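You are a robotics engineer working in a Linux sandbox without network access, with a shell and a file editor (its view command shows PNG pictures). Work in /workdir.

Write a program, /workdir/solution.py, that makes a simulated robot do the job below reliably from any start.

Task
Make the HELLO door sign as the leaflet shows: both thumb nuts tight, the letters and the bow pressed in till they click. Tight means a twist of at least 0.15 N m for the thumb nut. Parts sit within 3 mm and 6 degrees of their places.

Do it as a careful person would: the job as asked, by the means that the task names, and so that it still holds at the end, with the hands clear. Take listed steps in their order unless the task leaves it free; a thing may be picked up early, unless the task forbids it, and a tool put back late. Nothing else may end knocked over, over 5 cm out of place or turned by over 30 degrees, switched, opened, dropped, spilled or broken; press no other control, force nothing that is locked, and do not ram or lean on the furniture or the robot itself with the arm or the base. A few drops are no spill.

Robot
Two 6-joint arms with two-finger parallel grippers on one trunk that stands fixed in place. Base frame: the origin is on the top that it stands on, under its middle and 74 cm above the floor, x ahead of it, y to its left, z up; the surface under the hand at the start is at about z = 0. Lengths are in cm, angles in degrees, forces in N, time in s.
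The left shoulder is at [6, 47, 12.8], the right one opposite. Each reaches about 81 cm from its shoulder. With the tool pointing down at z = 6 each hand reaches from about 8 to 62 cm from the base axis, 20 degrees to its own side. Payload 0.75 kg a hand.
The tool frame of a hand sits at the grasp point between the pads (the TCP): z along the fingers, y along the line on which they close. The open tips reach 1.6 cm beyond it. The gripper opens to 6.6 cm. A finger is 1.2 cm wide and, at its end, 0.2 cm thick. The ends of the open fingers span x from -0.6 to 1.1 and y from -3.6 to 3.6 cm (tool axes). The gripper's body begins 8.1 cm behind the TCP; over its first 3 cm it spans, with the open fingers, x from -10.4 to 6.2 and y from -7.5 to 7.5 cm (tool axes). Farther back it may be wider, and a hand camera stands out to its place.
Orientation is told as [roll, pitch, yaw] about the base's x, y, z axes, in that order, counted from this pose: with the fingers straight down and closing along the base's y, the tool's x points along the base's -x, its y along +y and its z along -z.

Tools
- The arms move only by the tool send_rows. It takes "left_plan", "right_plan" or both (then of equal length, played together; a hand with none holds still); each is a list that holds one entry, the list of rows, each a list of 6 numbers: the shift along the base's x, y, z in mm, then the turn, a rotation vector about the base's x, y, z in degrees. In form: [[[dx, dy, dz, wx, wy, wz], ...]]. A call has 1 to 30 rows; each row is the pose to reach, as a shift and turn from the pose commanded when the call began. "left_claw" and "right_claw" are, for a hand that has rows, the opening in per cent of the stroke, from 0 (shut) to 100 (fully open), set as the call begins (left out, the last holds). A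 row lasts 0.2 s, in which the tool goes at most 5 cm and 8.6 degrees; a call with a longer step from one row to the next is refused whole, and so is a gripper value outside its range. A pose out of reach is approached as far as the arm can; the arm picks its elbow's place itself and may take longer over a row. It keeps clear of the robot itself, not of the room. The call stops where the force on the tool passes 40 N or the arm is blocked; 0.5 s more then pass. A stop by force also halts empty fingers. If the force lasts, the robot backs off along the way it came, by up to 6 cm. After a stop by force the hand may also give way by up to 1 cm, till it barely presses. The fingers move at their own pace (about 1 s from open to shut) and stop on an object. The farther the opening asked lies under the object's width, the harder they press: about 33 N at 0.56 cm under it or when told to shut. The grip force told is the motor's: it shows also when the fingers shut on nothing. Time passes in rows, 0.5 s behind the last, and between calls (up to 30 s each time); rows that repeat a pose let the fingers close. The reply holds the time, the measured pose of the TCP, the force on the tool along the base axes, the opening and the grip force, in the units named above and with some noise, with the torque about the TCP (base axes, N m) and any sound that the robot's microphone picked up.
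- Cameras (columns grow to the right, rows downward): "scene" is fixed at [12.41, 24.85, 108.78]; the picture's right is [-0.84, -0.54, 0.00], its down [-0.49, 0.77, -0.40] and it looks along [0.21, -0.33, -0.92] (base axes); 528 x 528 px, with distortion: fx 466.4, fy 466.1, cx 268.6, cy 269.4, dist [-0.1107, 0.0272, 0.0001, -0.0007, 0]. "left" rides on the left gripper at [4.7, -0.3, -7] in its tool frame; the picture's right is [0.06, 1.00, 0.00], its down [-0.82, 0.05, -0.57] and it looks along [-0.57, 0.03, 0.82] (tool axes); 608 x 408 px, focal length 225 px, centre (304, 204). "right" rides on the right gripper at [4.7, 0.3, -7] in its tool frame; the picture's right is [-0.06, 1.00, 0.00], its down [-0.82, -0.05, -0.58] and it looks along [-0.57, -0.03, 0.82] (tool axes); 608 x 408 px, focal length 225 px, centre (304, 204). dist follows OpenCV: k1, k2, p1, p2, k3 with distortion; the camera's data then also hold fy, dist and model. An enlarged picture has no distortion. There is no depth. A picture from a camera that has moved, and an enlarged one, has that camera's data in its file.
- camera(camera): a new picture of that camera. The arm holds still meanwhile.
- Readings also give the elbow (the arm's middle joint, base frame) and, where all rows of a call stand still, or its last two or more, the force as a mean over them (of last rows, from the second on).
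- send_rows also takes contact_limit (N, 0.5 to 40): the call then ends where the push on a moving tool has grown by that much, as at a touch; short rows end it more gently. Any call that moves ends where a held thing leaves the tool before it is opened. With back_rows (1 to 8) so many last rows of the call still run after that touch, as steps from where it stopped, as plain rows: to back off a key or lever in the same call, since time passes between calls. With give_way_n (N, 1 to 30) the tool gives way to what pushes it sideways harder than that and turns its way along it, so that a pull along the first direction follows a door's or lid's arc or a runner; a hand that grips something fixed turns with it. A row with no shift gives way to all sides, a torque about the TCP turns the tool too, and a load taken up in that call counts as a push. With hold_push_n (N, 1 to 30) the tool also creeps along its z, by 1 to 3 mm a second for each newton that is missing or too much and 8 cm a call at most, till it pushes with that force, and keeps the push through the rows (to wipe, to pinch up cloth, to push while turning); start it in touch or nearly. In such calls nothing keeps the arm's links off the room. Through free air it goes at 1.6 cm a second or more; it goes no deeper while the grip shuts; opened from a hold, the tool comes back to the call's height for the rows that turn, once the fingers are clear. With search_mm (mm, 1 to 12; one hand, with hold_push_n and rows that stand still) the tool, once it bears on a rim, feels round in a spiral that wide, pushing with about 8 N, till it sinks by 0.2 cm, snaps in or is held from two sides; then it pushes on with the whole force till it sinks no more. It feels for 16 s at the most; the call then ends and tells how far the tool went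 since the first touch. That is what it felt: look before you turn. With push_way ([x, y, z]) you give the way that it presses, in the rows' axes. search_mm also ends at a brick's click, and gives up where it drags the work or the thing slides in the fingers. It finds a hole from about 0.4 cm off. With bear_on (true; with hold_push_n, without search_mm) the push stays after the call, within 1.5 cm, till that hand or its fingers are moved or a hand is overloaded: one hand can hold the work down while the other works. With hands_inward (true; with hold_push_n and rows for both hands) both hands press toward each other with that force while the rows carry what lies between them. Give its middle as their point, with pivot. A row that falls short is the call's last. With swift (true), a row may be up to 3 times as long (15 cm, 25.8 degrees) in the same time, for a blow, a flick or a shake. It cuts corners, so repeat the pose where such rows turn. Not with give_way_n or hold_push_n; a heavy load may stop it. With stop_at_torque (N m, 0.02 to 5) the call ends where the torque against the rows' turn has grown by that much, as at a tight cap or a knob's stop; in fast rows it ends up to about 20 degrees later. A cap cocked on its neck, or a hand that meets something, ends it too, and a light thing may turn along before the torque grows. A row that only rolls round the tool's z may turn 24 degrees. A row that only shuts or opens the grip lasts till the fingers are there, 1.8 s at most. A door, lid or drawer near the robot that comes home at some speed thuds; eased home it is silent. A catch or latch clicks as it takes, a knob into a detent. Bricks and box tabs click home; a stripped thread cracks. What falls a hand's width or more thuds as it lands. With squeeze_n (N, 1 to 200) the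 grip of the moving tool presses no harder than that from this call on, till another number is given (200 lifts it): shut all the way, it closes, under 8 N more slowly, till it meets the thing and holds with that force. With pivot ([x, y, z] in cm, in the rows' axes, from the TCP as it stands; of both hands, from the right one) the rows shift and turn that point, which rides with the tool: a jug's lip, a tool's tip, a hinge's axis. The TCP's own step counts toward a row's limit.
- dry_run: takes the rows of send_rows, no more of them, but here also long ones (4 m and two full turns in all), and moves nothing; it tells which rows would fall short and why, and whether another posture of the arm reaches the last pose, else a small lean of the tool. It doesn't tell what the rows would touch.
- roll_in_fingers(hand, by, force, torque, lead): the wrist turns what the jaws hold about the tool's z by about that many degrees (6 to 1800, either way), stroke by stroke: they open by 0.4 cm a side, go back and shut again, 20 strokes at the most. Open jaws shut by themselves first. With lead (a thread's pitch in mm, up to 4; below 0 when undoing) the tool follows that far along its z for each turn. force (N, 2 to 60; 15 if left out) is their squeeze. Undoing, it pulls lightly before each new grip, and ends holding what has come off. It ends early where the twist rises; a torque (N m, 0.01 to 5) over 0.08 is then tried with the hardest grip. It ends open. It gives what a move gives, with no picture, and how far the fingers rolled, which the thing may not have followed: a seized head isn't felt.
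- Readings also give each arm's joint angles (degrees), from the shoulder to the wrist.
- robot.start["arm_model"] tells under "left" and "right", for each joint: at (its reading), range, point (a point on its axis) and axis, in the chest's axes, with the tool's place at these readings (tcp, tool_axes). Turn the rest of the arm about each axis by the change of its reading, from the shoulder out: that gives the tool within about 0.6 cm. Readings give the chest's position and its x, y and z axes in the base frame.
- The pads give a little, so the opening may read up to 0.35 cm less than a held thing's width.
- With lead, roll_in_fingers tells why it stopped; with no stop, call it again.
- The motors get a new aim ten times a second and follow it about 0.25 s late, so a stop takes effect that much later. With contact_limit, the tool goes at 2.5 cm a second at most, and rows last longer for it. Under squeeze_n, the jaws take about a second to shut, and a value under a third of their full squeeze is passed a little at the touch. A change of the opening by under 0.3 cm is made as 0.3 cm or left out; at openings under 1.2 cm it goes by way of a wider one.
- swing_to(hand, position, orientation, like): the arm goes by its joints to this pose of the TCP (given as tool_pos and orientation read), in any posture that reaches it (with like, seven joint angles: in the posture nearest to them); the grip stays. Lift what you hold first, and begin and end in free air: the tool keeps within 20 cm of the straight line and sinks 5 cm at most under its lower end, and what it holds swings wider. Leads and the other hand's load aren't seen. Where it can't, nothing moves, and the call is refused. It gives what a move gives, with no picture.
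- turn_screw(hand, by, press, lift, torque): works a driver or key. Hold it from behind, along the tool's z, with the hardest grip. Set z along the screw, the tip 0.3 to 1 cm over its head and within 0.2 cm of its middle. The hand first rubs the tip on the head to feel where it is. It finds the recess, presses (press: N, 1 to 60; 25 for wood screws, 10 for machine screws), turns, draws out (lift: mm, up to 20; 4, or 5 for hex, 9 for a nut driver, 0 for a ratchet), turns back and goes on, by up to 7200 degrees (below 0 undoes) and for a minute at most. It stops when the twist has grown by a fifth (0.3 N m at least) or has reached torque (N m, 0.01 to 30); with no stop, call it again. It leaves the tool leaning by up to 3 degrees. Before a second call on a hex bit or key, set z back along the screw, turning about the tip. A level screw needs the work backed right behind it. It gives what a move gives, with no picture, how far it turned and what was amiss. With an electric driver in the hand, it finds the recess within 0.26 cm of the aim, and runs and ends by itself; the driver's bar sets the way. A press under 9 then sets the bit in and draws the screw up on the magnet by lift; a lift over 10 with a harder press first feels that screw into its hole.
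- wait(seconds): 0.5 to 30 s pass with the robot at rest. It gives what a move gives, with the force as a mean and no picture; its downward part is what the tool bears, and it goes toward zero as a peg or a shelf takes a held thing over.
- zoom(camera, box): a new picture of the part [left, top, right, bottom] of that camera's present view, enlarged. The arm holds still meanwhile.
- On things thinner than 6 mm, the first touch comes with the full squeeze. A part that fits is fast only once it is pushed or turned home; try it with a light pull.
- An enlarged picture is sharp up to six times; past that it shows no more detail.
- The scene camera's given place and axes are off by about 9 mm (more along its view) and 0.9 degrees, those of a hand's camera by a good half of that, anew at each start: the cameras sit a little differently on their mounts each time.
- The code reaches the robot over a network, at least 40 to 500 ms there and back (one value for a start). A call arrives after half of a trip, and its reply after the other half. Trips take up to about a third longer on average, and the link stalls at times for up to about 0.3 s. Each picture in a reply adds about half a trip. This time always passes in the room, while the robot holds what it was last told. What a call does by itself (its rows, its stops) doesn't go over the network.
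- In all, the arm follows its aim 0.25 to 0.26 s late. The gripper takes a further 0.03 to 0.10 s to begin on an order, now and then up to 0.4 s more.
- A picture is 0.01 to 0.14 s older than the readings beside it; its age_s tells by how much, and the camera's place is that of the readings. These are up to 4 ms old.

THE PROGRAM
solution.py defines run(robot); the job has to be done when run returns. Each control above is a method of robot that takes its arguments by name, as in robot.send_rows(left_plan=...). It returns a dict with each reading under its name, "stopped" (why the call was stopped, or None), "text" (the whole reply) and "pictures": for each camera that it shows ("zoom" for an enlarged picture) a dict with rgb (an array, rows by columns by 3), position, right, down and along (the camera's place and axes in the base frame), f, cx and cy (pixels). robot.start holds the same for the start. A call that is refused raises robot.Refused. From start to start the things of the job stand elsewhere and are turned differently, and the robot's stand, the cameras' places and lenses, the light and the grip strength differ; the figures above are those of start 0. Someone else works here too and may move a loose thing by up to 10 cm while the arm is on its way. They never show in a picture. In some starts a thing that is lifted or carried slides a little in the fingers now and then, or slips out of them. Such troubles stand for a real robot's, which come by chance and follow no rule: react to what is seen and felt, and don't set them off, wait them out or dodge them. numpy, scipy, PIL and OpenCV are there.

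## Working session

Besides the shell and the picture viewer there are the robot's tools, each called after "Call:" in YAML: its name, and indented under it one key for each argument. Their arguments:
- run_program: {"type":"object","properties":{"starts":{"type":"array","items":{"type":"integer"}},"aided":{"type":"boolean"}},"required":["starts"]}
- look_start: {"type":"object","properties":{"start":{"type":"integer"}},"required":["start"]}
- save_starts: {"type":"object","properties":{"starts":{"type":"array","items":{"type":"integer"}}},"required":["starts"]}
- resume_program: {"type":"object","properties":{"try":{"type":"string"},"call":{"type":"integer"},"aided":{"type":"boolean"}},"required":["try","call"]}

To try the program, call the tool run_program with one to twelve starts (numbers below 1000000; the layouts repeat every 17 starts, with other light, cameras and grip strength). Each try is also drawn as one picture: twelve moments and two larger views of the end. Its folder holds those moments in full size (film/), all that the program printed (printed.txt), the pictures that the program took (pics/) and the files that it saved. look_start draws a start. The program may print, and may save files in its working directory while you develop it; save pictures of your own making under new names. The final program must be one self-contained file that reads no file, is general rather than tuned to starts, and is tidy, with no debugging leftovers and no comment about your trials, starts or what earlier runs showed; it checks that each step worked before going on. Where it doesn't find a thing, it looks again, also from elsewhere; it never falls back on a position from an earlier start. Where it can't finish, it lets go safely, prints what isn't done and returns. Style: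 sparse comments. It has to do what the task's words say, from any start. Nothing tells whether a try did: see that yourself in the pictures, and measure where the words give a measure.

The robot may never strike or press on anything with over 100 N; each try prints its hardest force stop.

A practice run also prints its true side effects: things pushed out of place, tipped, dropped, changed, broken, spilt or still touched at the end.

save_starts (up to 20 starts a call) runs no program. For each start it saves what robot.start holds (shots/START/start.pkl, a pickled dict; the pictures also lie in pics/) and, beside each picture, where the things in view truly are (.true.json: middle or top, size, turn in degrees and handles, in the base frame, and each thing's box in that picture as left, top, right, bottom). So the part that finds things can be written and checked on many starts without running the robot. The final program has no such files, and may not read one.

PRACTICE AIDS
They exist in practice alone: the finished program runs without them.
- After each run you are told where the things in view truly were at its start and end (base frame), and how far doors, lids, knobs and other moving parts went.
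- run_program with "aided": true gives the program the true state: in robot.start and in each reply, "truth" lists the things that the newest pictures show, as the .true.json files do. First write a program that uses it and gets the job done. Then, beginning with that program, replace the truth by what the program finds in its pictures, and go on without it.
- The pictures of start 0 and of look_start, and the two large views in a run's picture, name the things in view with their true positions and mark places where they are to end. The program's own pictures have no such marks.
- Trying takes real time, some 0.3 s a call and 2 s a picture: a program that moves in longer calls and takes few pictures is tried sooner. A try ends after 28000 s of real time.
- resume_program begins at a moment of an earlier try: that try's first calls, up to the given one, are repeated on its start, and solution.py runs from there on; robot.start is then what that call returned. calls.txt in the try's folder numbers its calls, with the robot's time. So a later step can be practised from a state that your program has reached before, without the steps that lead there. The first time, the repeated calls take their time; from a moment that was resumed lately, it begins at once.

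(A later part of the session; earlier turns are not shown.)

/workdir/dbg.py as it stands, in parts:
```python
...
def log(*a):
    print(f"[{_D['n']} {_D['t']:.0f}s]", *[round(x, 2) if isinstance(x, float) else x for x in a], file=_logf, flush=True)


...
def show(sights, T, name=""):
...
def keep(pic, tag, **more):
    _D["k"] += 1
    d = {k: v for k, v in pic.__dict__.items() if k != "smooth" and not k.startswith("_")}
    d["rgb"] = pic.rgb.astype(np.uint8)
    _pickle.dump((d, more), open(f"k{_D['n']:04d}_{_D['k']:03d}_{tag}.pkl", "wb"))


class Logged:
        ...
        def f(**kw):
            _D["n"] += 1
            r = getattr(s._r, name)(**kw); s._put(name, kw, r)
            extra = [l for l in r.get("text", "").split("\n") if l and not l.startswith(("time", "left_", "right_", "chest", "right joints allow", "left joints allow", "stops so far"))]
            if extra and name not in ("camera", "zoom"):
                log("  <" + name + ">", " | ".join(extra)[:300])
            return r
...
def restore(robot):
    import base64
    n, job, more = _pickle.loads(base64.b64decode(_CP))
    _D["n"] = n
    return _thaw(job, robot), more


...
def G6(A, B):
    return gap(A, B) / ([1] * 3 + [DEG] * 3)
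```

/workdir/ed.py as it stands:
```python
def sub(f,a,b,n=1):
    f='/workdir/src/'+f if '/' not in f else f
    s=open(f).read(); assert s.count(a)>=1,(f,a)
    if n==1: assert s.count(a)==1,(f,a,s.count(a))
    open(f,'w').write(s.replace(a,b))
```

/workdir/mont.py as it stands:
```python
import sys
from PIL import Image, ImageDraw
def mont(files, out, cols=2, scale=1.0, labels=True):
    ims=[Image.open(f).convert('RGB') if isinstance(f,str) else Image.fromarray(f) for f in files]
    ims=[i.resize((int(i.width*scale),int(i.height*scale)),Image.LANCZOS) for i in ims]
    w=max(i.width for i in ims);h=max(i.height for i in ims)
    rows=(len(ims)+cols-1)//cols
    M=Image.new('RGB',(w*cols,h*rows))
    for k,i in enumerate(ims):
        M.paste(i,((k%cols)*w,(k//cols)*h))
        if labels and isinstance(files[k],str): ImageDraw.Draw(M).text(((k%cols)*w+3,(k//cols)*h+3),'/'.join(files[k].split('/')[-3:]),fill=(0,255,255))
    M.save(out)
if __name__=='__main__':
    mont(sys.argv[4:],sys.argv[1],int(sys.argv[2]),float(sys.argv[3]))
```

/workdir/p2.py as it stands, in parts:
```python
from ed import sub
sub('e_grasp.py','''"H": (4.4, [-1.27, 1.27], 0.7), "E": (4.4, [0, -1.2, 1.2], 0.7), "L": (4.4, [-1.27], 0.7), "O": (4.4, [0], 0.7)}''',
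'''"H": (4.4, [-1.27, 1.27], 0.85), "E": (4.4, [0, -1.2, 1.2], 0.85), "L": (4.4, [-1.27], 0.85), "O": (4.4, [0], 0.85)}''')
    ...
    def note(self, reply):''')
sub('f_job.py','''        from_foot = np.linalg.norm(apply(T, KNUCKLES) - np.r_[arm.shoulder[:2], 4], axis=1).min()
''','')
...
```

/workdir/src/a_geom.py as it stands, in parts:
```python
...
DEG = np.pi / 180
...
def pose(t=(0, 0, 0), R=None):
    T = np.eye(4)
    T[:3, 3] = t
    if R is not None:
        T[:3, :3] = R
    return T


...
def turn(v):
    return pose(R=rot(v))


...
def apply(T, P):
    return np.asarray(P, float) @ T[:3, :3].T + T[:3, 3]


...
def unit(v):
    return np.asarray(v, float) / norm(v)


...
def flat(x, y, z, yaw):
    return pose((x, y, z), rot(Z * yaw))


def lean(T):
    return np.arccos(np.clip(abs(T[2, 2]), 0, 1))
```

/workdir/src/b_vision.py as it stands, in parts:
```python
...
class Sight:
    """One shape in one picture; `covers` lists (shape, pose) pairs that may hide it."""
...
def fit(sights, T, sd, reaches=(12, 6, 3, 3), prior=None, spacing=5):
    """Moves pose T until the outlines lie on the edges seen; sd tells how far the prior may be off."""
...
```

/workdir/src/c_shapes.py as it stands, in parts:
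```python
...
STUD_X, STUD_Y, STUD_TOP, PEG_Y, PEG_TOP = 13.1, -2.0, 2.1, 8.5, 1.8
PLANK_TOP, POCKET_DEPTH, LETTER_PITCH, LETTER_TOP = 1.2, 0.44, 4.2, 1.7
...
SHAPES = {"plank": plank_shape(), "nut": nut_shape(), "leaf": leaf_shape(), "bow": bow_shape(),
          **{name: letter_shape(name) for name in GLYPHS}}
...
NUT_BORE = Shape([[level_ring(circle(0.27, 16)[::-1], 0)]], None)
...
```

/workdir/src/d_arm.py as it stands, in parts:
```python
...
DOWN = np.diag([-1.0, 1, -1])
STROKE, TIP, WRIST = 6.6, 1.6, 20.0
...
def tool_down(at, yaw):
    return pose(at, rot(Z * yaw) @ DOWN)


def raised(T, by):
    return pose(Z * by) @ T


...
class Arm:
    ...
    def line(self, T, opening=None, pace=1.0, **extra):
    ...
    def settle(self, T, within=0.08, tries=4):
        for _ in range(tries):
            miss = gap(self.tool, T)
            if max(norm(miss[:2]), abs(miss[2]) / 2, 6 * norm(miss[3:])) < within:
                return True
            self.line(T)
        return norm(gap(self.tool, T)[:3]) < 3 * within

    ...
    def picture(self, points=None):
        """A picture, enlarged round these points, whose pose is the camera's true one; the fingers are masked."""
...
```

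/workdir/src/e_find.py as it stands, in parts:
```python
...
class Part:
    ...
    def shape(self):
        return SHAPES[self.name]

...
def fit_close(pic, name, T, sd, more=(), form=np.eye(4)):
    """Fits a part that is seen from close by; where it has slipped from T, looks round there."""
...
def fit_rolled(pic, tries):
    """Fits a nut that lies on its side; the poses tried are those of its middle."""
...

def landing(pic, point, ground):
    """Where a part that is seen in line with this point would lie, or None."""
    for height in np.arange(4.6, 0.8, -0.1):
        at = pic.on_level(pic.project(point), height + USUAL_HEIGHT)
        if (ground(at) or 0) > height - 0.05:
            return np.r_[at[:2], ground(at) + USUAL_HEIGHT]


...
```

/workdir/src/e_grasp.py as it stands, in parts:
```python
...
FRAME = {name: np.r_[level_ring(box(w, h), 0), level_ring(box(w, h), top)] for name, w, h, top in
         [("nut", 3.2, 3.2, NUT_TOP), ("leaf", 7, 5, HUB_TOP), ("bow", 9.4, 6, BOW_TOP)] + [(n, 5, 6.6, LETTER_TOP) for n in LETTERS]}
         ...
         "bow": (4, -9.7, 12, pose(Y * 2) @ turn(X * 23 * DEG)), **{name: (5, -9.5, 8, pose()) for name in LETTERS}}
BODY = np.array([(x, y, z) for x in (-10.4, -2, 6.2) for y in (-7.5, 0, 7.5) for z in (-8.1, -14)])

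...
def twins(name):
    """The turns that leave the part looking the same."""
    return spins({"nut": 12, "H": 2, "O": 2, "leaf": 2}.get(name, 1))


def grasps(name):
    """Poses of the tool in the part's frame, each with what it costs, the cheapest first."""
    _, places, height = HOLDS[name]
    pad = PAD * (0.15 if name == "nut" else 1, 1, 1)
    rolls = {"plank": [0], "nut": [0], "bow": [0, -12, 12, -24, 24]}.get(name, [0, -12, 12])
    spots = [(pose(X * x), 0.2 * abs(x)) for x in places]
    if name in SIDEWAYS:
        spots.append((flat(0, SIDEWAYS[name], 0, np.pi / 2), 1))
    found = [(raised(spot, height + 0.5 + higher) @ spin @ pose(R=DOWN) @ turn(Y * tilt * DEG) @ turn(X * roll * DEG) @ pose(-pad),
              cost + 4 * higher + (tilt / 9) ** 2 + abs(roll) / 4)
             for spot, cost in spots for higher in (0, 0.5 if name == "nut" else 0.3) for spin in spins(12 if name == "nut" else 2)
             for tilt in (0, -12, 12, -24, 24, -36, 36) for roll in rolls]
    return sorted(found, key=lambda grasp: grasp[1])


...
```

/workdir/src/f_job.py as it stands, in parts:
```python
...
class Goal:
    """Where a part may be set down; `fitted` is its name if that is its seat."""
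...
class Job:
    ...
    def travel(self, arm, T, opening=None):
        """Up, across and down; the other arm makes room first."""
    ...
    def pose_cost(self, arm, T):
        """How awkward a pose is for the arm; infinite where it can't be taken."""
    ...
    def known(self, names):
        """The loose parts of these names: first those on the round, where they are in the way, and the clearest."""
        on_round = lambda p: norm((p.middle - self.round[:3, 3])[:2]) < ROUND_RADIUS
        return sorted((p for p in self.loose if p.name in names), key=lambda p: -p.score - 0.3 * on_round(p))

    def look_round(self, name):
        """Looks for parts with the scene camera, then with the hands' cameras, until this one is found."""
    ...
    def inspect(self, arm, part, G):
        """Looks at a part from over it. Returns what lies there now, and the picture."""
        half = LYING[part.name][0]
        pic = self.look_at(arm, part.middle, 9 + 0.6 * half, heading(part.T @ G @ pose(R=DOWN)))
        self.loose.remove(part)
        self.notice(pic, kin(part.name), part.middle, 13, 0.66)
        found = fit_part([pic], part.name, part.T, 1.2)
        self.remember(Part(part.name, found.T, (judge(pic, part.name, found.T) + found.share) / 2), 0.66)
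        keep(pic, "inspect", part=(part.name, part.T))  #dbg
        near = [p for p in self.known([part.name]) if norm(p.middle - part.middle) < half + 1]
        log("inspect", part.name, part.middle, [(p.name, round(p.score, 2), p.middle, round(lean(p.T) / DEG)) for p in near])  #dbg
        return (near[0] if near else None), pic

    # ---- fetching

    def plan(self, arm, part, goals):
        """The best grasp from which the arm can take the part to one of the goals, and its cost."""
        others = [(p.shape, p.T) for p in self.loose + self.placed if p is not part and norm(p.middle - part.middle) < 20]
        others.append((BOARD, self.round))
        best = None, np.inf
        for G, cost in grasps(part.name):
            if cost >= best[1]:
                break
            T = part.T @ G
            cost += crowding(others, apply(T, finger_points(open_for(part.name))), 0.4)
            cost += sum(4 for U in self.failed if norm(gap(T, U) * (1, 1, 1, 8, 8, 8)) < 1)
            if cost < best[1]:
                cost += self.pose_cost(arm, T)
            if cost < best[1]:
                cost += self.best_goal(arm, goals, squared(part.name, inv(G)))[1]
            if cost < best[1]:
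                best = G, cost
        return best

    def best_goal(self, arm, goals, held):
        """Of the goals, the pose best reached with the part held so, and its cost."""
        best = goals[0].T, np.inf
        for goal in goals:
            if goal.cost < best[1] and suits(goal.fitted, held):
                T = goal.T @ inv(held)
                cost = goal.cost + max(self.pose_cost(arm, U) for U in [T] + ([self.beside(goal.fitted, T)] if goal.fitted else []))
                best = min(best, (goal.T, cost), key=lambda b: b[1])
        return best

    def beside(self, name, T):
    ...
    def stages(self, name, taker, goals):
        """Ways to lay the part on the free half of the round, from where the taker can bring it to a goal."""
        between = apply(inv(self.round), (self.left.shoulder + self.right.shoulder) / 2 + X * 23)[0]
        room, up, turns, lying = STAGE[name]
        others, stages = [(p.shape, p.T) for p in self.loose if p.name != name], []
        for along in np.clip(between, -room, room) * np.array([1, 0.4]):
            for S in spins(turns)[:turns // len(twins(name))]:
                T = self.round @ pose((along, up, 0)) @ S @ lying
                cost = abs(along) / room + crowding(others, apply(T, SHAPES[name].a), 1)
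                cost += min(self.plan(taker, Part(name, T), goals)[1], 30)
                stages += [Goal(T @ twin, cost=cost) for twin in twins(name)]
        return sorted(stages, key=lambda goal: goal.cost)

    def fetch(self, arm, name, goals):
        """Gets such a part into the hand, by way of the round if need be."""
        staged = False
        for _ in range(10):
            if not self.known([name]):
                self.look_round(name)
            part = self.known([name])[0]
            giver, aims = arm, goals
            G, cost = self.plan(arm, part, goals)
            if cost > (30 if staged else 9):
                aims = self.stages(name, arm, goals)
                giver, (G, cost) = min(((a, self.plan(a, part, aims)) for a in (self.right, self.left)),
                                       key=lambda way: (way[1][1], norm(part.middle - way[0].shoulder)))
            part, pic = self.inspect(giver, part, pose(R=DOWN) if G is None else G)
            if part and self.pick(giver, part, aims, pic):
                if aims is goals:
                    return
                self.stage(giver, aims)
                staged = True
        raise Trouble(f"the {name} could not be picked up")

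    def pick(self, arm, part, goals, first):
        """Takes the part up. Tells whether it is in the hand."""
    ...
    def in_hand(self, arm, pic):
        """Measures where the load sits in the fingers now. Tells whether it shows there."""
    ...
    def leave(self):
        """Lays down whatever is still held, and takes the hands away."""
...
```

View /workdir/m.png

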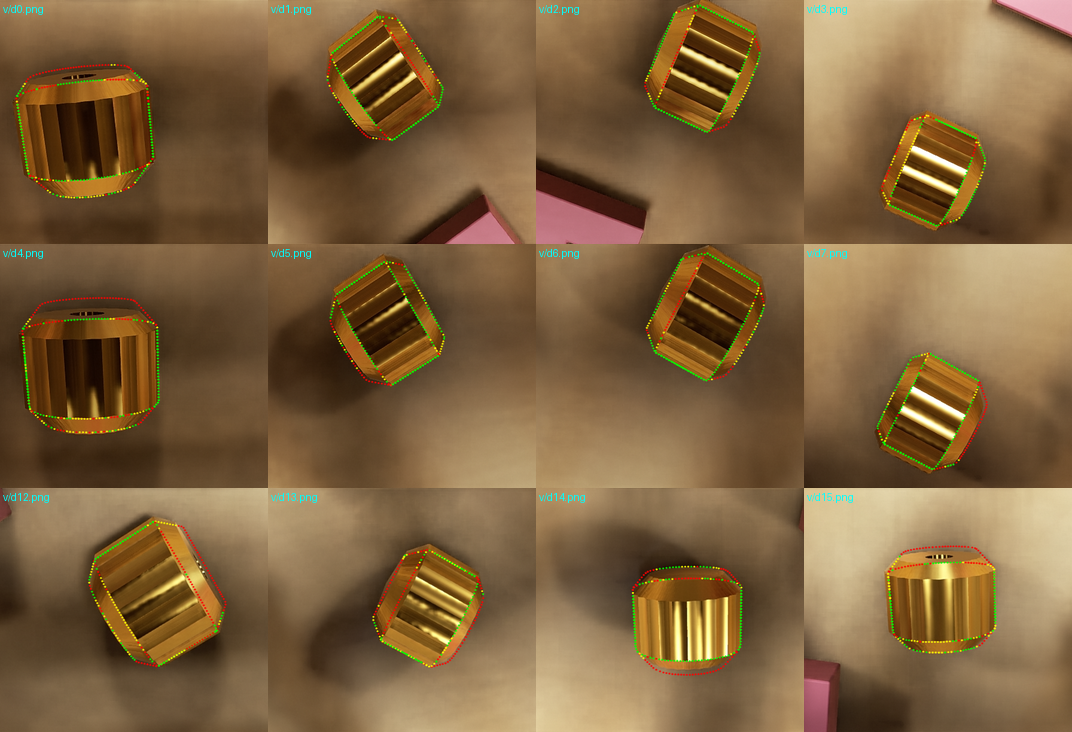

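```bash
cd /workdir && python3 - <<'E'
from ed import sub
sub('f_job.py','''        log("inspect", part.name, part.middle, [(p.name, round(p.score, 2), p.middle, round(lean(p.T) / DEG)) for p in near])  #dbg
        return (near[0] if near else None), pic
''','''        log("inspect", part.name, part.middle, [(p.name, round(p.score, 2), p.middle, round(lean(p.T) / DEG)) for p in near])  #dbg
        if near and part.name == "nut":
            near[0].T = self.stance(arm, near[0])
        return (near[0] if near else None), pic

    def stance(self, arm, nut):
        """A nut's pose by enlarged pictures. Where it lies on its side, the bore tells its ends apart."""
        base = pose(-nut.shape.middle)
        frame = nut.middle + 1.5 * apply(base, FRAME["nut"])
        pic = arm.picture(frame)
        upright = nut.T if lean(nut.T) < 45 * DEG else pose(nut.middle) @ base
        standing = fit_close(pic, "nut", upright, [0.3, 0.3, 0.3, 0.1, 0.1, 0.05])
        log("stance", round(standing.share, 2), G6(nut.T, standing.T))  #dbg
        if standing.share > 0.75:
            return standing.T
        rolled = fit_rolled(pic, [flat(*nut.middle, yaw * DEG) @ turn(Y * np.pi / 2) for yaw in range(0, 360, 20)])
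        log("rolled", round(rolled.share, 2), rolled.T[:3, 3], rolled.T[:3, 2])  #dbg
        if rolled.share < max(standing.share, 0.55):
            return upright
        ends = [rolled.T, rolled.T @ turn(X * np.pi) @ turn(Z * np.pi)]
        views = [tool_down(T[:3, 3] - 7 * T[:3, 2] + 8 * Z, np.arctan2(T[1, 2], T[0, 2])) for T in ends]
        near = int(np.argmin([self.pose_cost(arm, T) for T in views]))
        self.travel(arm, views[near])
        return ends[near if shows_bore(arm.picture(frame), ends[near]) else 1 - near] @ base

    def topple(self, arm, bow):
        """Tips a bow that stands on its edge back onto its pin, by a push at its tails."""
        way = unit(-bow.T[:3, 2] * (1, 1, 0))
        tails = apply(bow.T, (0, -3, 2.4)) + Z * TIP
        T = min((tool_down(tails, np.arctan2(way[1], way[0]) + a) for a in (0, np.pi)), key=lambda U: self.pose_cost(arm, U))
        if self.travel(arm, pose(Z * 4 - way * 2.5) @ T, 3) and arm.settle(pose(-way * 2.5) @ T, 0.2):
            arm.line(pose(way * 4) @ T, pace=0.3, free=False)
            arm.line(raised(arm.tool, 4))
''')
sub('f_job.py','''            if part and self.pick(giver, part, aims, pic):''','''            if part and part.name == "bow" and lean(part.T) > 70 * DEG:
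                self.topple(giver, part)
            elif part and self.pick(giver, part, aims, pic):''')
sub('f_job.py','''                stages += [Goal(T @ twin, cost=cost) for twin in twins(name)]
''','''                stages += [Goal(T @ twin, cost=cost) for twin in twins(name)]
                if name == "nut":
                    stages += [Goal(T @ twin @ NUT_ROCKING, cost=cost + 12) for twin in twins(name)]
''')
sub('e_grasp.py','''BODY = np.array''','''NUT_ROCKING = pose(X) @ turn(Y * 22 * DEG) @ pose(-X)  # let go so, on the rim of its base, a nut still falls upright
BODY = np.array''')
sub('e_grasp.py','''    spots = [(pose(X * x)''','''    tilts = range(-60, 61, 12) if name == "nut" else range(-36, 37, 12)
    spots = [(pose(X * x)''')
sub('e_grasp.py','for tilt in (0, -12, 12, -24, 24, -36, 36) for roll','for tilt in tilts for roll')
sub('e_find.py','''def landing(''','''def shows_bore(pic, T):
    """Whether a nut with its middle near this pose does have its base toward the camera."""
    T = fit_rolled(pic, [T]).T @ pose(-SHAPES["nut"].middle)
    sights = [Sight(pic, NUT_BORE)]
    found = max((fit(sights, T @ pose((x, y, 0)), [0.1, 0.1, 0.03, 0.01, 0.01, 0.01], (8, 4, 3), spacing=2)
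                 for x in np.linspace(-0.4, 0.4, 5) for y in (-0.15, 0, 0.15)), key=lambda f: f.share)
    log("bore", round(found.share, 2), found.count, G6(T, found.T))  #dbg
    show(sights, found.T, "bore")  #dbg
    keep(pic, "bore", T=T)  #dbg
    return found.share > 0.7


def landing(''')
E
cat > x15.py <<'E'
def run(robot):
    j, more = restore(robot)
    j.loose = []
    a = j.right
    j.look_round("nut")
    for p in j.known(["nut"]):
        p, pic = j.inspect(a, p, pose(R=DOWN))
        log("axis", p.T[:3, 2])
        T = p.T @ pose(Z * 1.1)
        for U in (T, T @ turn(X * np.pi) @ turn(Z * np.pi)):
            if lean(U) > 1 and j.travel(a, tool_down(U[:3, 3] - 7 * U[:3, 2] + 8 * Z, np.arctan2(U[1, 2], U[0, 2]))):
                shows_bore(a.picture(p.middle + 1.5 * (FRAME["nut"] - Z * 1.1)), U)
    goals = [Goal(j.round @ pose((STUD_X, STUD_Y, PLANK_TOP)) @ S, "nut") for S in twins("nut")]
    j.loose = [p for p in j.loose if p.name != "nut" or lean(p.T) > 1]
    j.fetch(a, "nut", goals)
    log("FETCHED", G6(np.eye(4), a.held), j.in_hand(a, a.picture(apply(a.carried, FRAME["nut"]))))
    j.leave()
E
python3 build.py x15.py runs/031_start2/cp_side1.pkl
```

```text
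(no output)
```

Call:
resume_program:
  try: "031_start2"
  call: 86

```text
start 2: the program ran to its end; ended at 253 s after 64 calls; force stops 0; side effects: none; picture: runs/032_start2/film.png
truly, at the start (base frame, cm): sign plank middle [50.5, 20.5, 1.5], turned -90.0 degrees; leaf spray middle [39.5, 21.0, 1.7], turned -86.0 degrees; thumb nut middle [36.0, -34.4, 2.0], turned -151.0 degrees; thumb nut middle [32.8, -42.9, 2.0], turned 10.0 degrees; h-shaped letter middle [28.2, -49.3, 1.8], turned -95.0 degrees; e-shaped letter middle [37.3, -27.8, 1.8], turned 97.0 degrees; l-shaped letter middle [50.7, -51.9, 1.8], turned -113.0 degrees; l-shaped letter middle [18.1, -42.1, 0.9], turned -168.0 degrees; o-shaped letter middle [42.0, -41.6, 1.8], turned 52.0 degrees; yellow bow middle [24.7, 22.6, 2.2], turned 178.0 degrees
truly, at the end (base frame, cm): sign plank middle [50.5, 20.5, 1.5], turned -90.0 degrees; leaf spray middle [39.5, 21.0, 1.7], turned -86.0 degrees; thumb nut middle [28.9, -6.1, 3.2], turned 110.0 degrees; thumb nut middle [32.7, -42.8, 2.2], turned 89.0 degrees; h-shaped letter middle [28.2, -49.3, 1.8], turned -95.0 degrees; e-shaped letter middle [37.3, -27.8, 1.8], turned 96.0 degrees; l-shaped letter middle [50.7, -51.9, 1.8], turned -113.0 degrees; l-shaped letter middle [18.1, -42.1, 0.9], turned -168.0 degrees; o-shaped letter middle [42.0, -41.6, 1.8], turned 52.0 degrees; yellow bow middle [24.7, 22.6, 2.2], turned 178.0 degrees
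```

```bash
cd /workdir; cut -c1-170 runs/032_start2/log.txt | grep -v "known"; python3 mont.py m.png 4 0.6 runs/032_start2/o*bore.jpg runs/032_start2/o01[3-4]*nut.jpg
```

```text
[90 151s] inspect nut [ 32.86 -44.18   1.93] [('nut', 0.75, array([ 32.65, -44.1 ,   2.36]), 5)]
[91 151s] stance 0.53 [ 0.56 -0.27 -1.93 -9.34 -4.14 -1.89]
[91 151s] rolled 0.67 [ 32.49 -44.09   2.91] [-1.    0.02 -0.02]
[94 156s] bore 0.72 47 [ 0.26 -0.04 -0.02  0.12 -0.21  0.  ]
[94 156s] axis [ 1.   -0.02  0.02]
[97 159s] bore 0.67 46 [ 0.2  -0.05 -0.   -0.   -0.3   0.  ]
[99 161s] inspect nut [ 36.16 -35.37   2.04] [('nut', 0.8, array([ 36.04, -35.34,   2.36]), 4)]
[100 161s] stance 0.48 [ 0.46  0.21 -1.12  9.9  -5.93  5.83]
[100 161s] rolled 0.68 [ 35.88 -35.35   2.86] [-1.   -0.04 -0.01]
[103 166s] bore 0.63 49 [ 0.21 -0.05 -0.   -0.02 -0.28 -0.  ]
[103 166s] axis [-1.   -0.04 -0.01]
[107 174s] bore 0.27 45 [ 0.57 -0.01 -0.03  0.    0.03 -0.  ]
[111 183s] bore 0.67 47 [ 0.26 -0.05 -0.02  0.13 -0.22 -0.  ]
[113 185s] inspect nut [ 35.88 -35.35   2.86] [('nut', 0.9, array([ 36.03, -35.32,   2.73]), 89)]
[114 185s] stance 0.56 [   2.42   -0.13    0.71 -118.08   -0.4   131.67]
[114 185s] rolled 0.69 [ 35.89 -35.34   2.93] [-1.   -0.04 -0.03]
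[117 190s] bore 0.68 48 [ 0.21 -0.06  0.   -0.03 -0.23  0.  ]
[119 194s] pre-grasp nut 45.0 0.73 [ 0.64  0.18  0.1   0.36 -2.44  0.17] 89.5 2.33 [-73.21   0.   164.44]
[121 197s] at grasp [ 0.07 -0.09 -0.01  0.14  0.14 -0.28]
[122 199s] gripped 2.42 [ 0.   -0.16  0.04  0.07  0.06 -0.13]
[127 211s] in hand nut 0.62 104 [ 0.05  0.02 -0.1   1.1   1.7  -1.  ] [1.02 0.72 0.91]
[130 217s] staged [ 0.06 -0.   -0.05  0.14 -0.14  0.  ]
[136 229s] inspect nut [30.08 -7.18  3.57] [('nut', 0.82, array([29.87, -6.63,  3.69]), 2)]
[137 229s] stance 0.77 [ 0.03 -0.04  0.02 -1.2  -0.97 -1.46]
[139 233s] pre-grasp nut 0.0 0.79 [-0.14 -0.04 -0.14  2.57  1.42 -0.01] 0.5 3.56 [0. 0. 0.]
[142 238s] at grasp [-0.02 -0.02 -0.25 -0.19  0.01 -0.01]
[143 240s] gripped 2.3 [-0.03  0.01 -0.28 -0.19  0.01 -0.  ]
[145 242s] in hand nut 0.73 346 [ 0.14 -0.02 -0.13 -0.27 -0.27  5.16] [0.2  0.12 0.15]
[145 242s] FETCHED [  0.07   0.     2.3   -0.01 179.99  -0.  ] True
```

View /workdir/m.png

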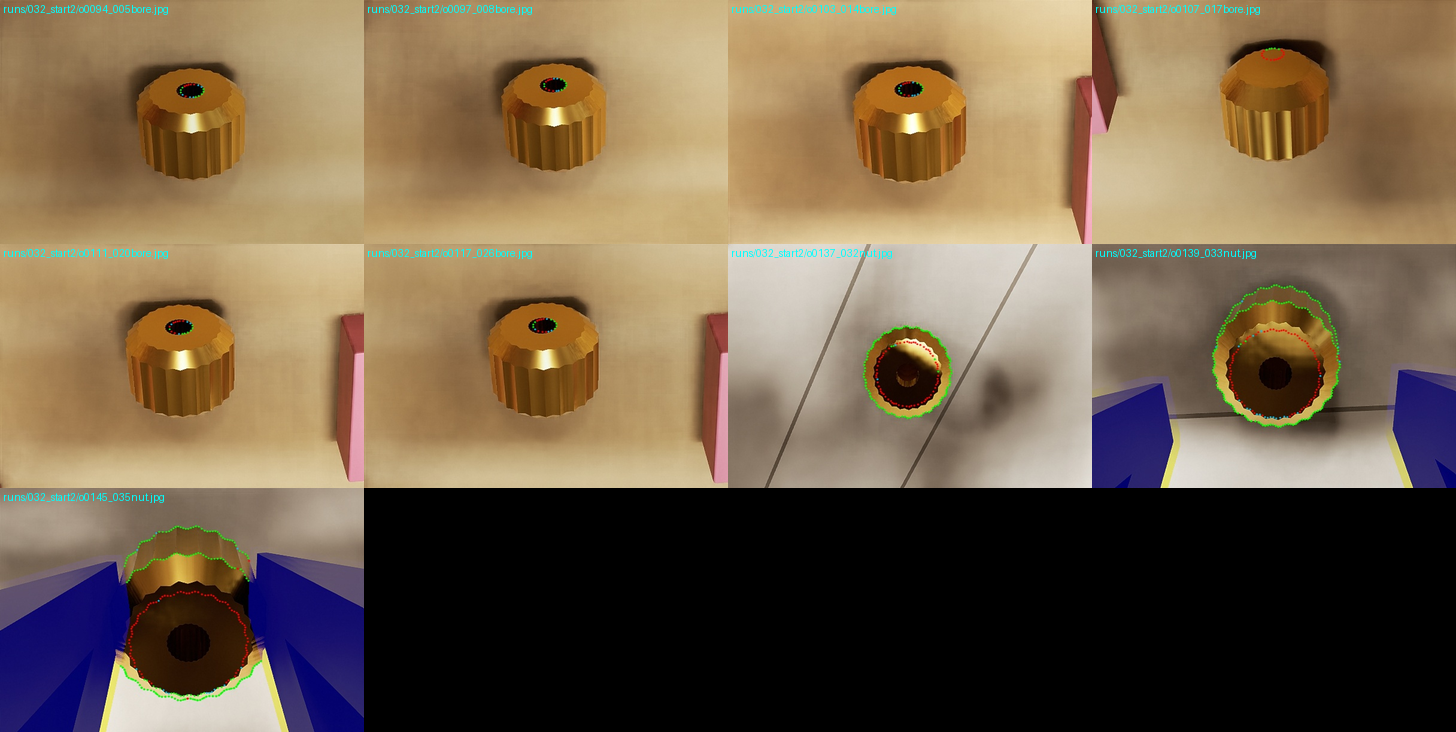

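```bash
cd /workdir && ls && wc -l src/*.py && cat build.py
```

```text
an1.py
an10.py
an11.py
an12.py
an2.py
an3.py
an4.py
an5.py
an6.py
an7.py
an8.py
an9.py
build.py
dbg.py
dev.py
devj.py
devv.py
dry.png
ed.py
exp_lib.py
exp_log.py
g_bow.py
g_bow0.py
g_col.py
g_det.py
g_dry.py
g_dry2.py
g_dry3.py
g_dry4.py
g_edge.py
g_edge2.py
g_edge3.py
g_enter.py
g_finger.py
g_plank.py
g_rest.py
g_round.py
g_side.py
g_side2.py
g_squash.py
g_sr.py
g_t1.py
g_t2.py
g_t3.py
g_t4.py
g_t5.py
good_026.py
good_029.py
ident.py
m.png
mont.py
p1.py
p2.py
pics
runs
shots
solution.py
src
src_v2
src_v3
src_v4
src_v5
start0
summ.py
t1.py
v
x1.py
x10.py
x11.py
x12.py
x13.py
x14.py
x15.py
x2.py
x3.py
x4.py
x5.py
x6.py
x7.py
x8.py
x9.py
x_resume.py
   79 src/a_geom.py
  285 src/b_vision.py
  160 src/c_shapes.py
  373 src/d_arm.py
  191 src/e_find.py
  102 src/e_grasp.py
  701 src/f_job.py
 1891 total
"""python3 build.py [test file | final]"""
import sys,glob
mode=sys.argv[1] if len(sys.argv)>1 else 'dev'
src=''.join(open(f).read() for f in sorted(glob.glob('/workdir/src/*.py')))
if mode=='final': src=''.join(l for l in src.splitlines(True) if not l.rstrip().endswith('#dbg'))
else:
    src+=open('/workdir/dbg.py').read()
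    if mode!='dev': src+='\n\n'+open(mode).read()
    if len(sys.argv)>2:
        import base64; src+='\n_CP=%r\n'%base64.b64encode(open(sys.argv[2],'rb').read())
    src+='\n\n_run = run\n\n\ndef run(robot):\n    _run(Logged(robot))\n'
compile(src,'solution.py','exec'); open('/workdir/solution.py','w').write(src)
```

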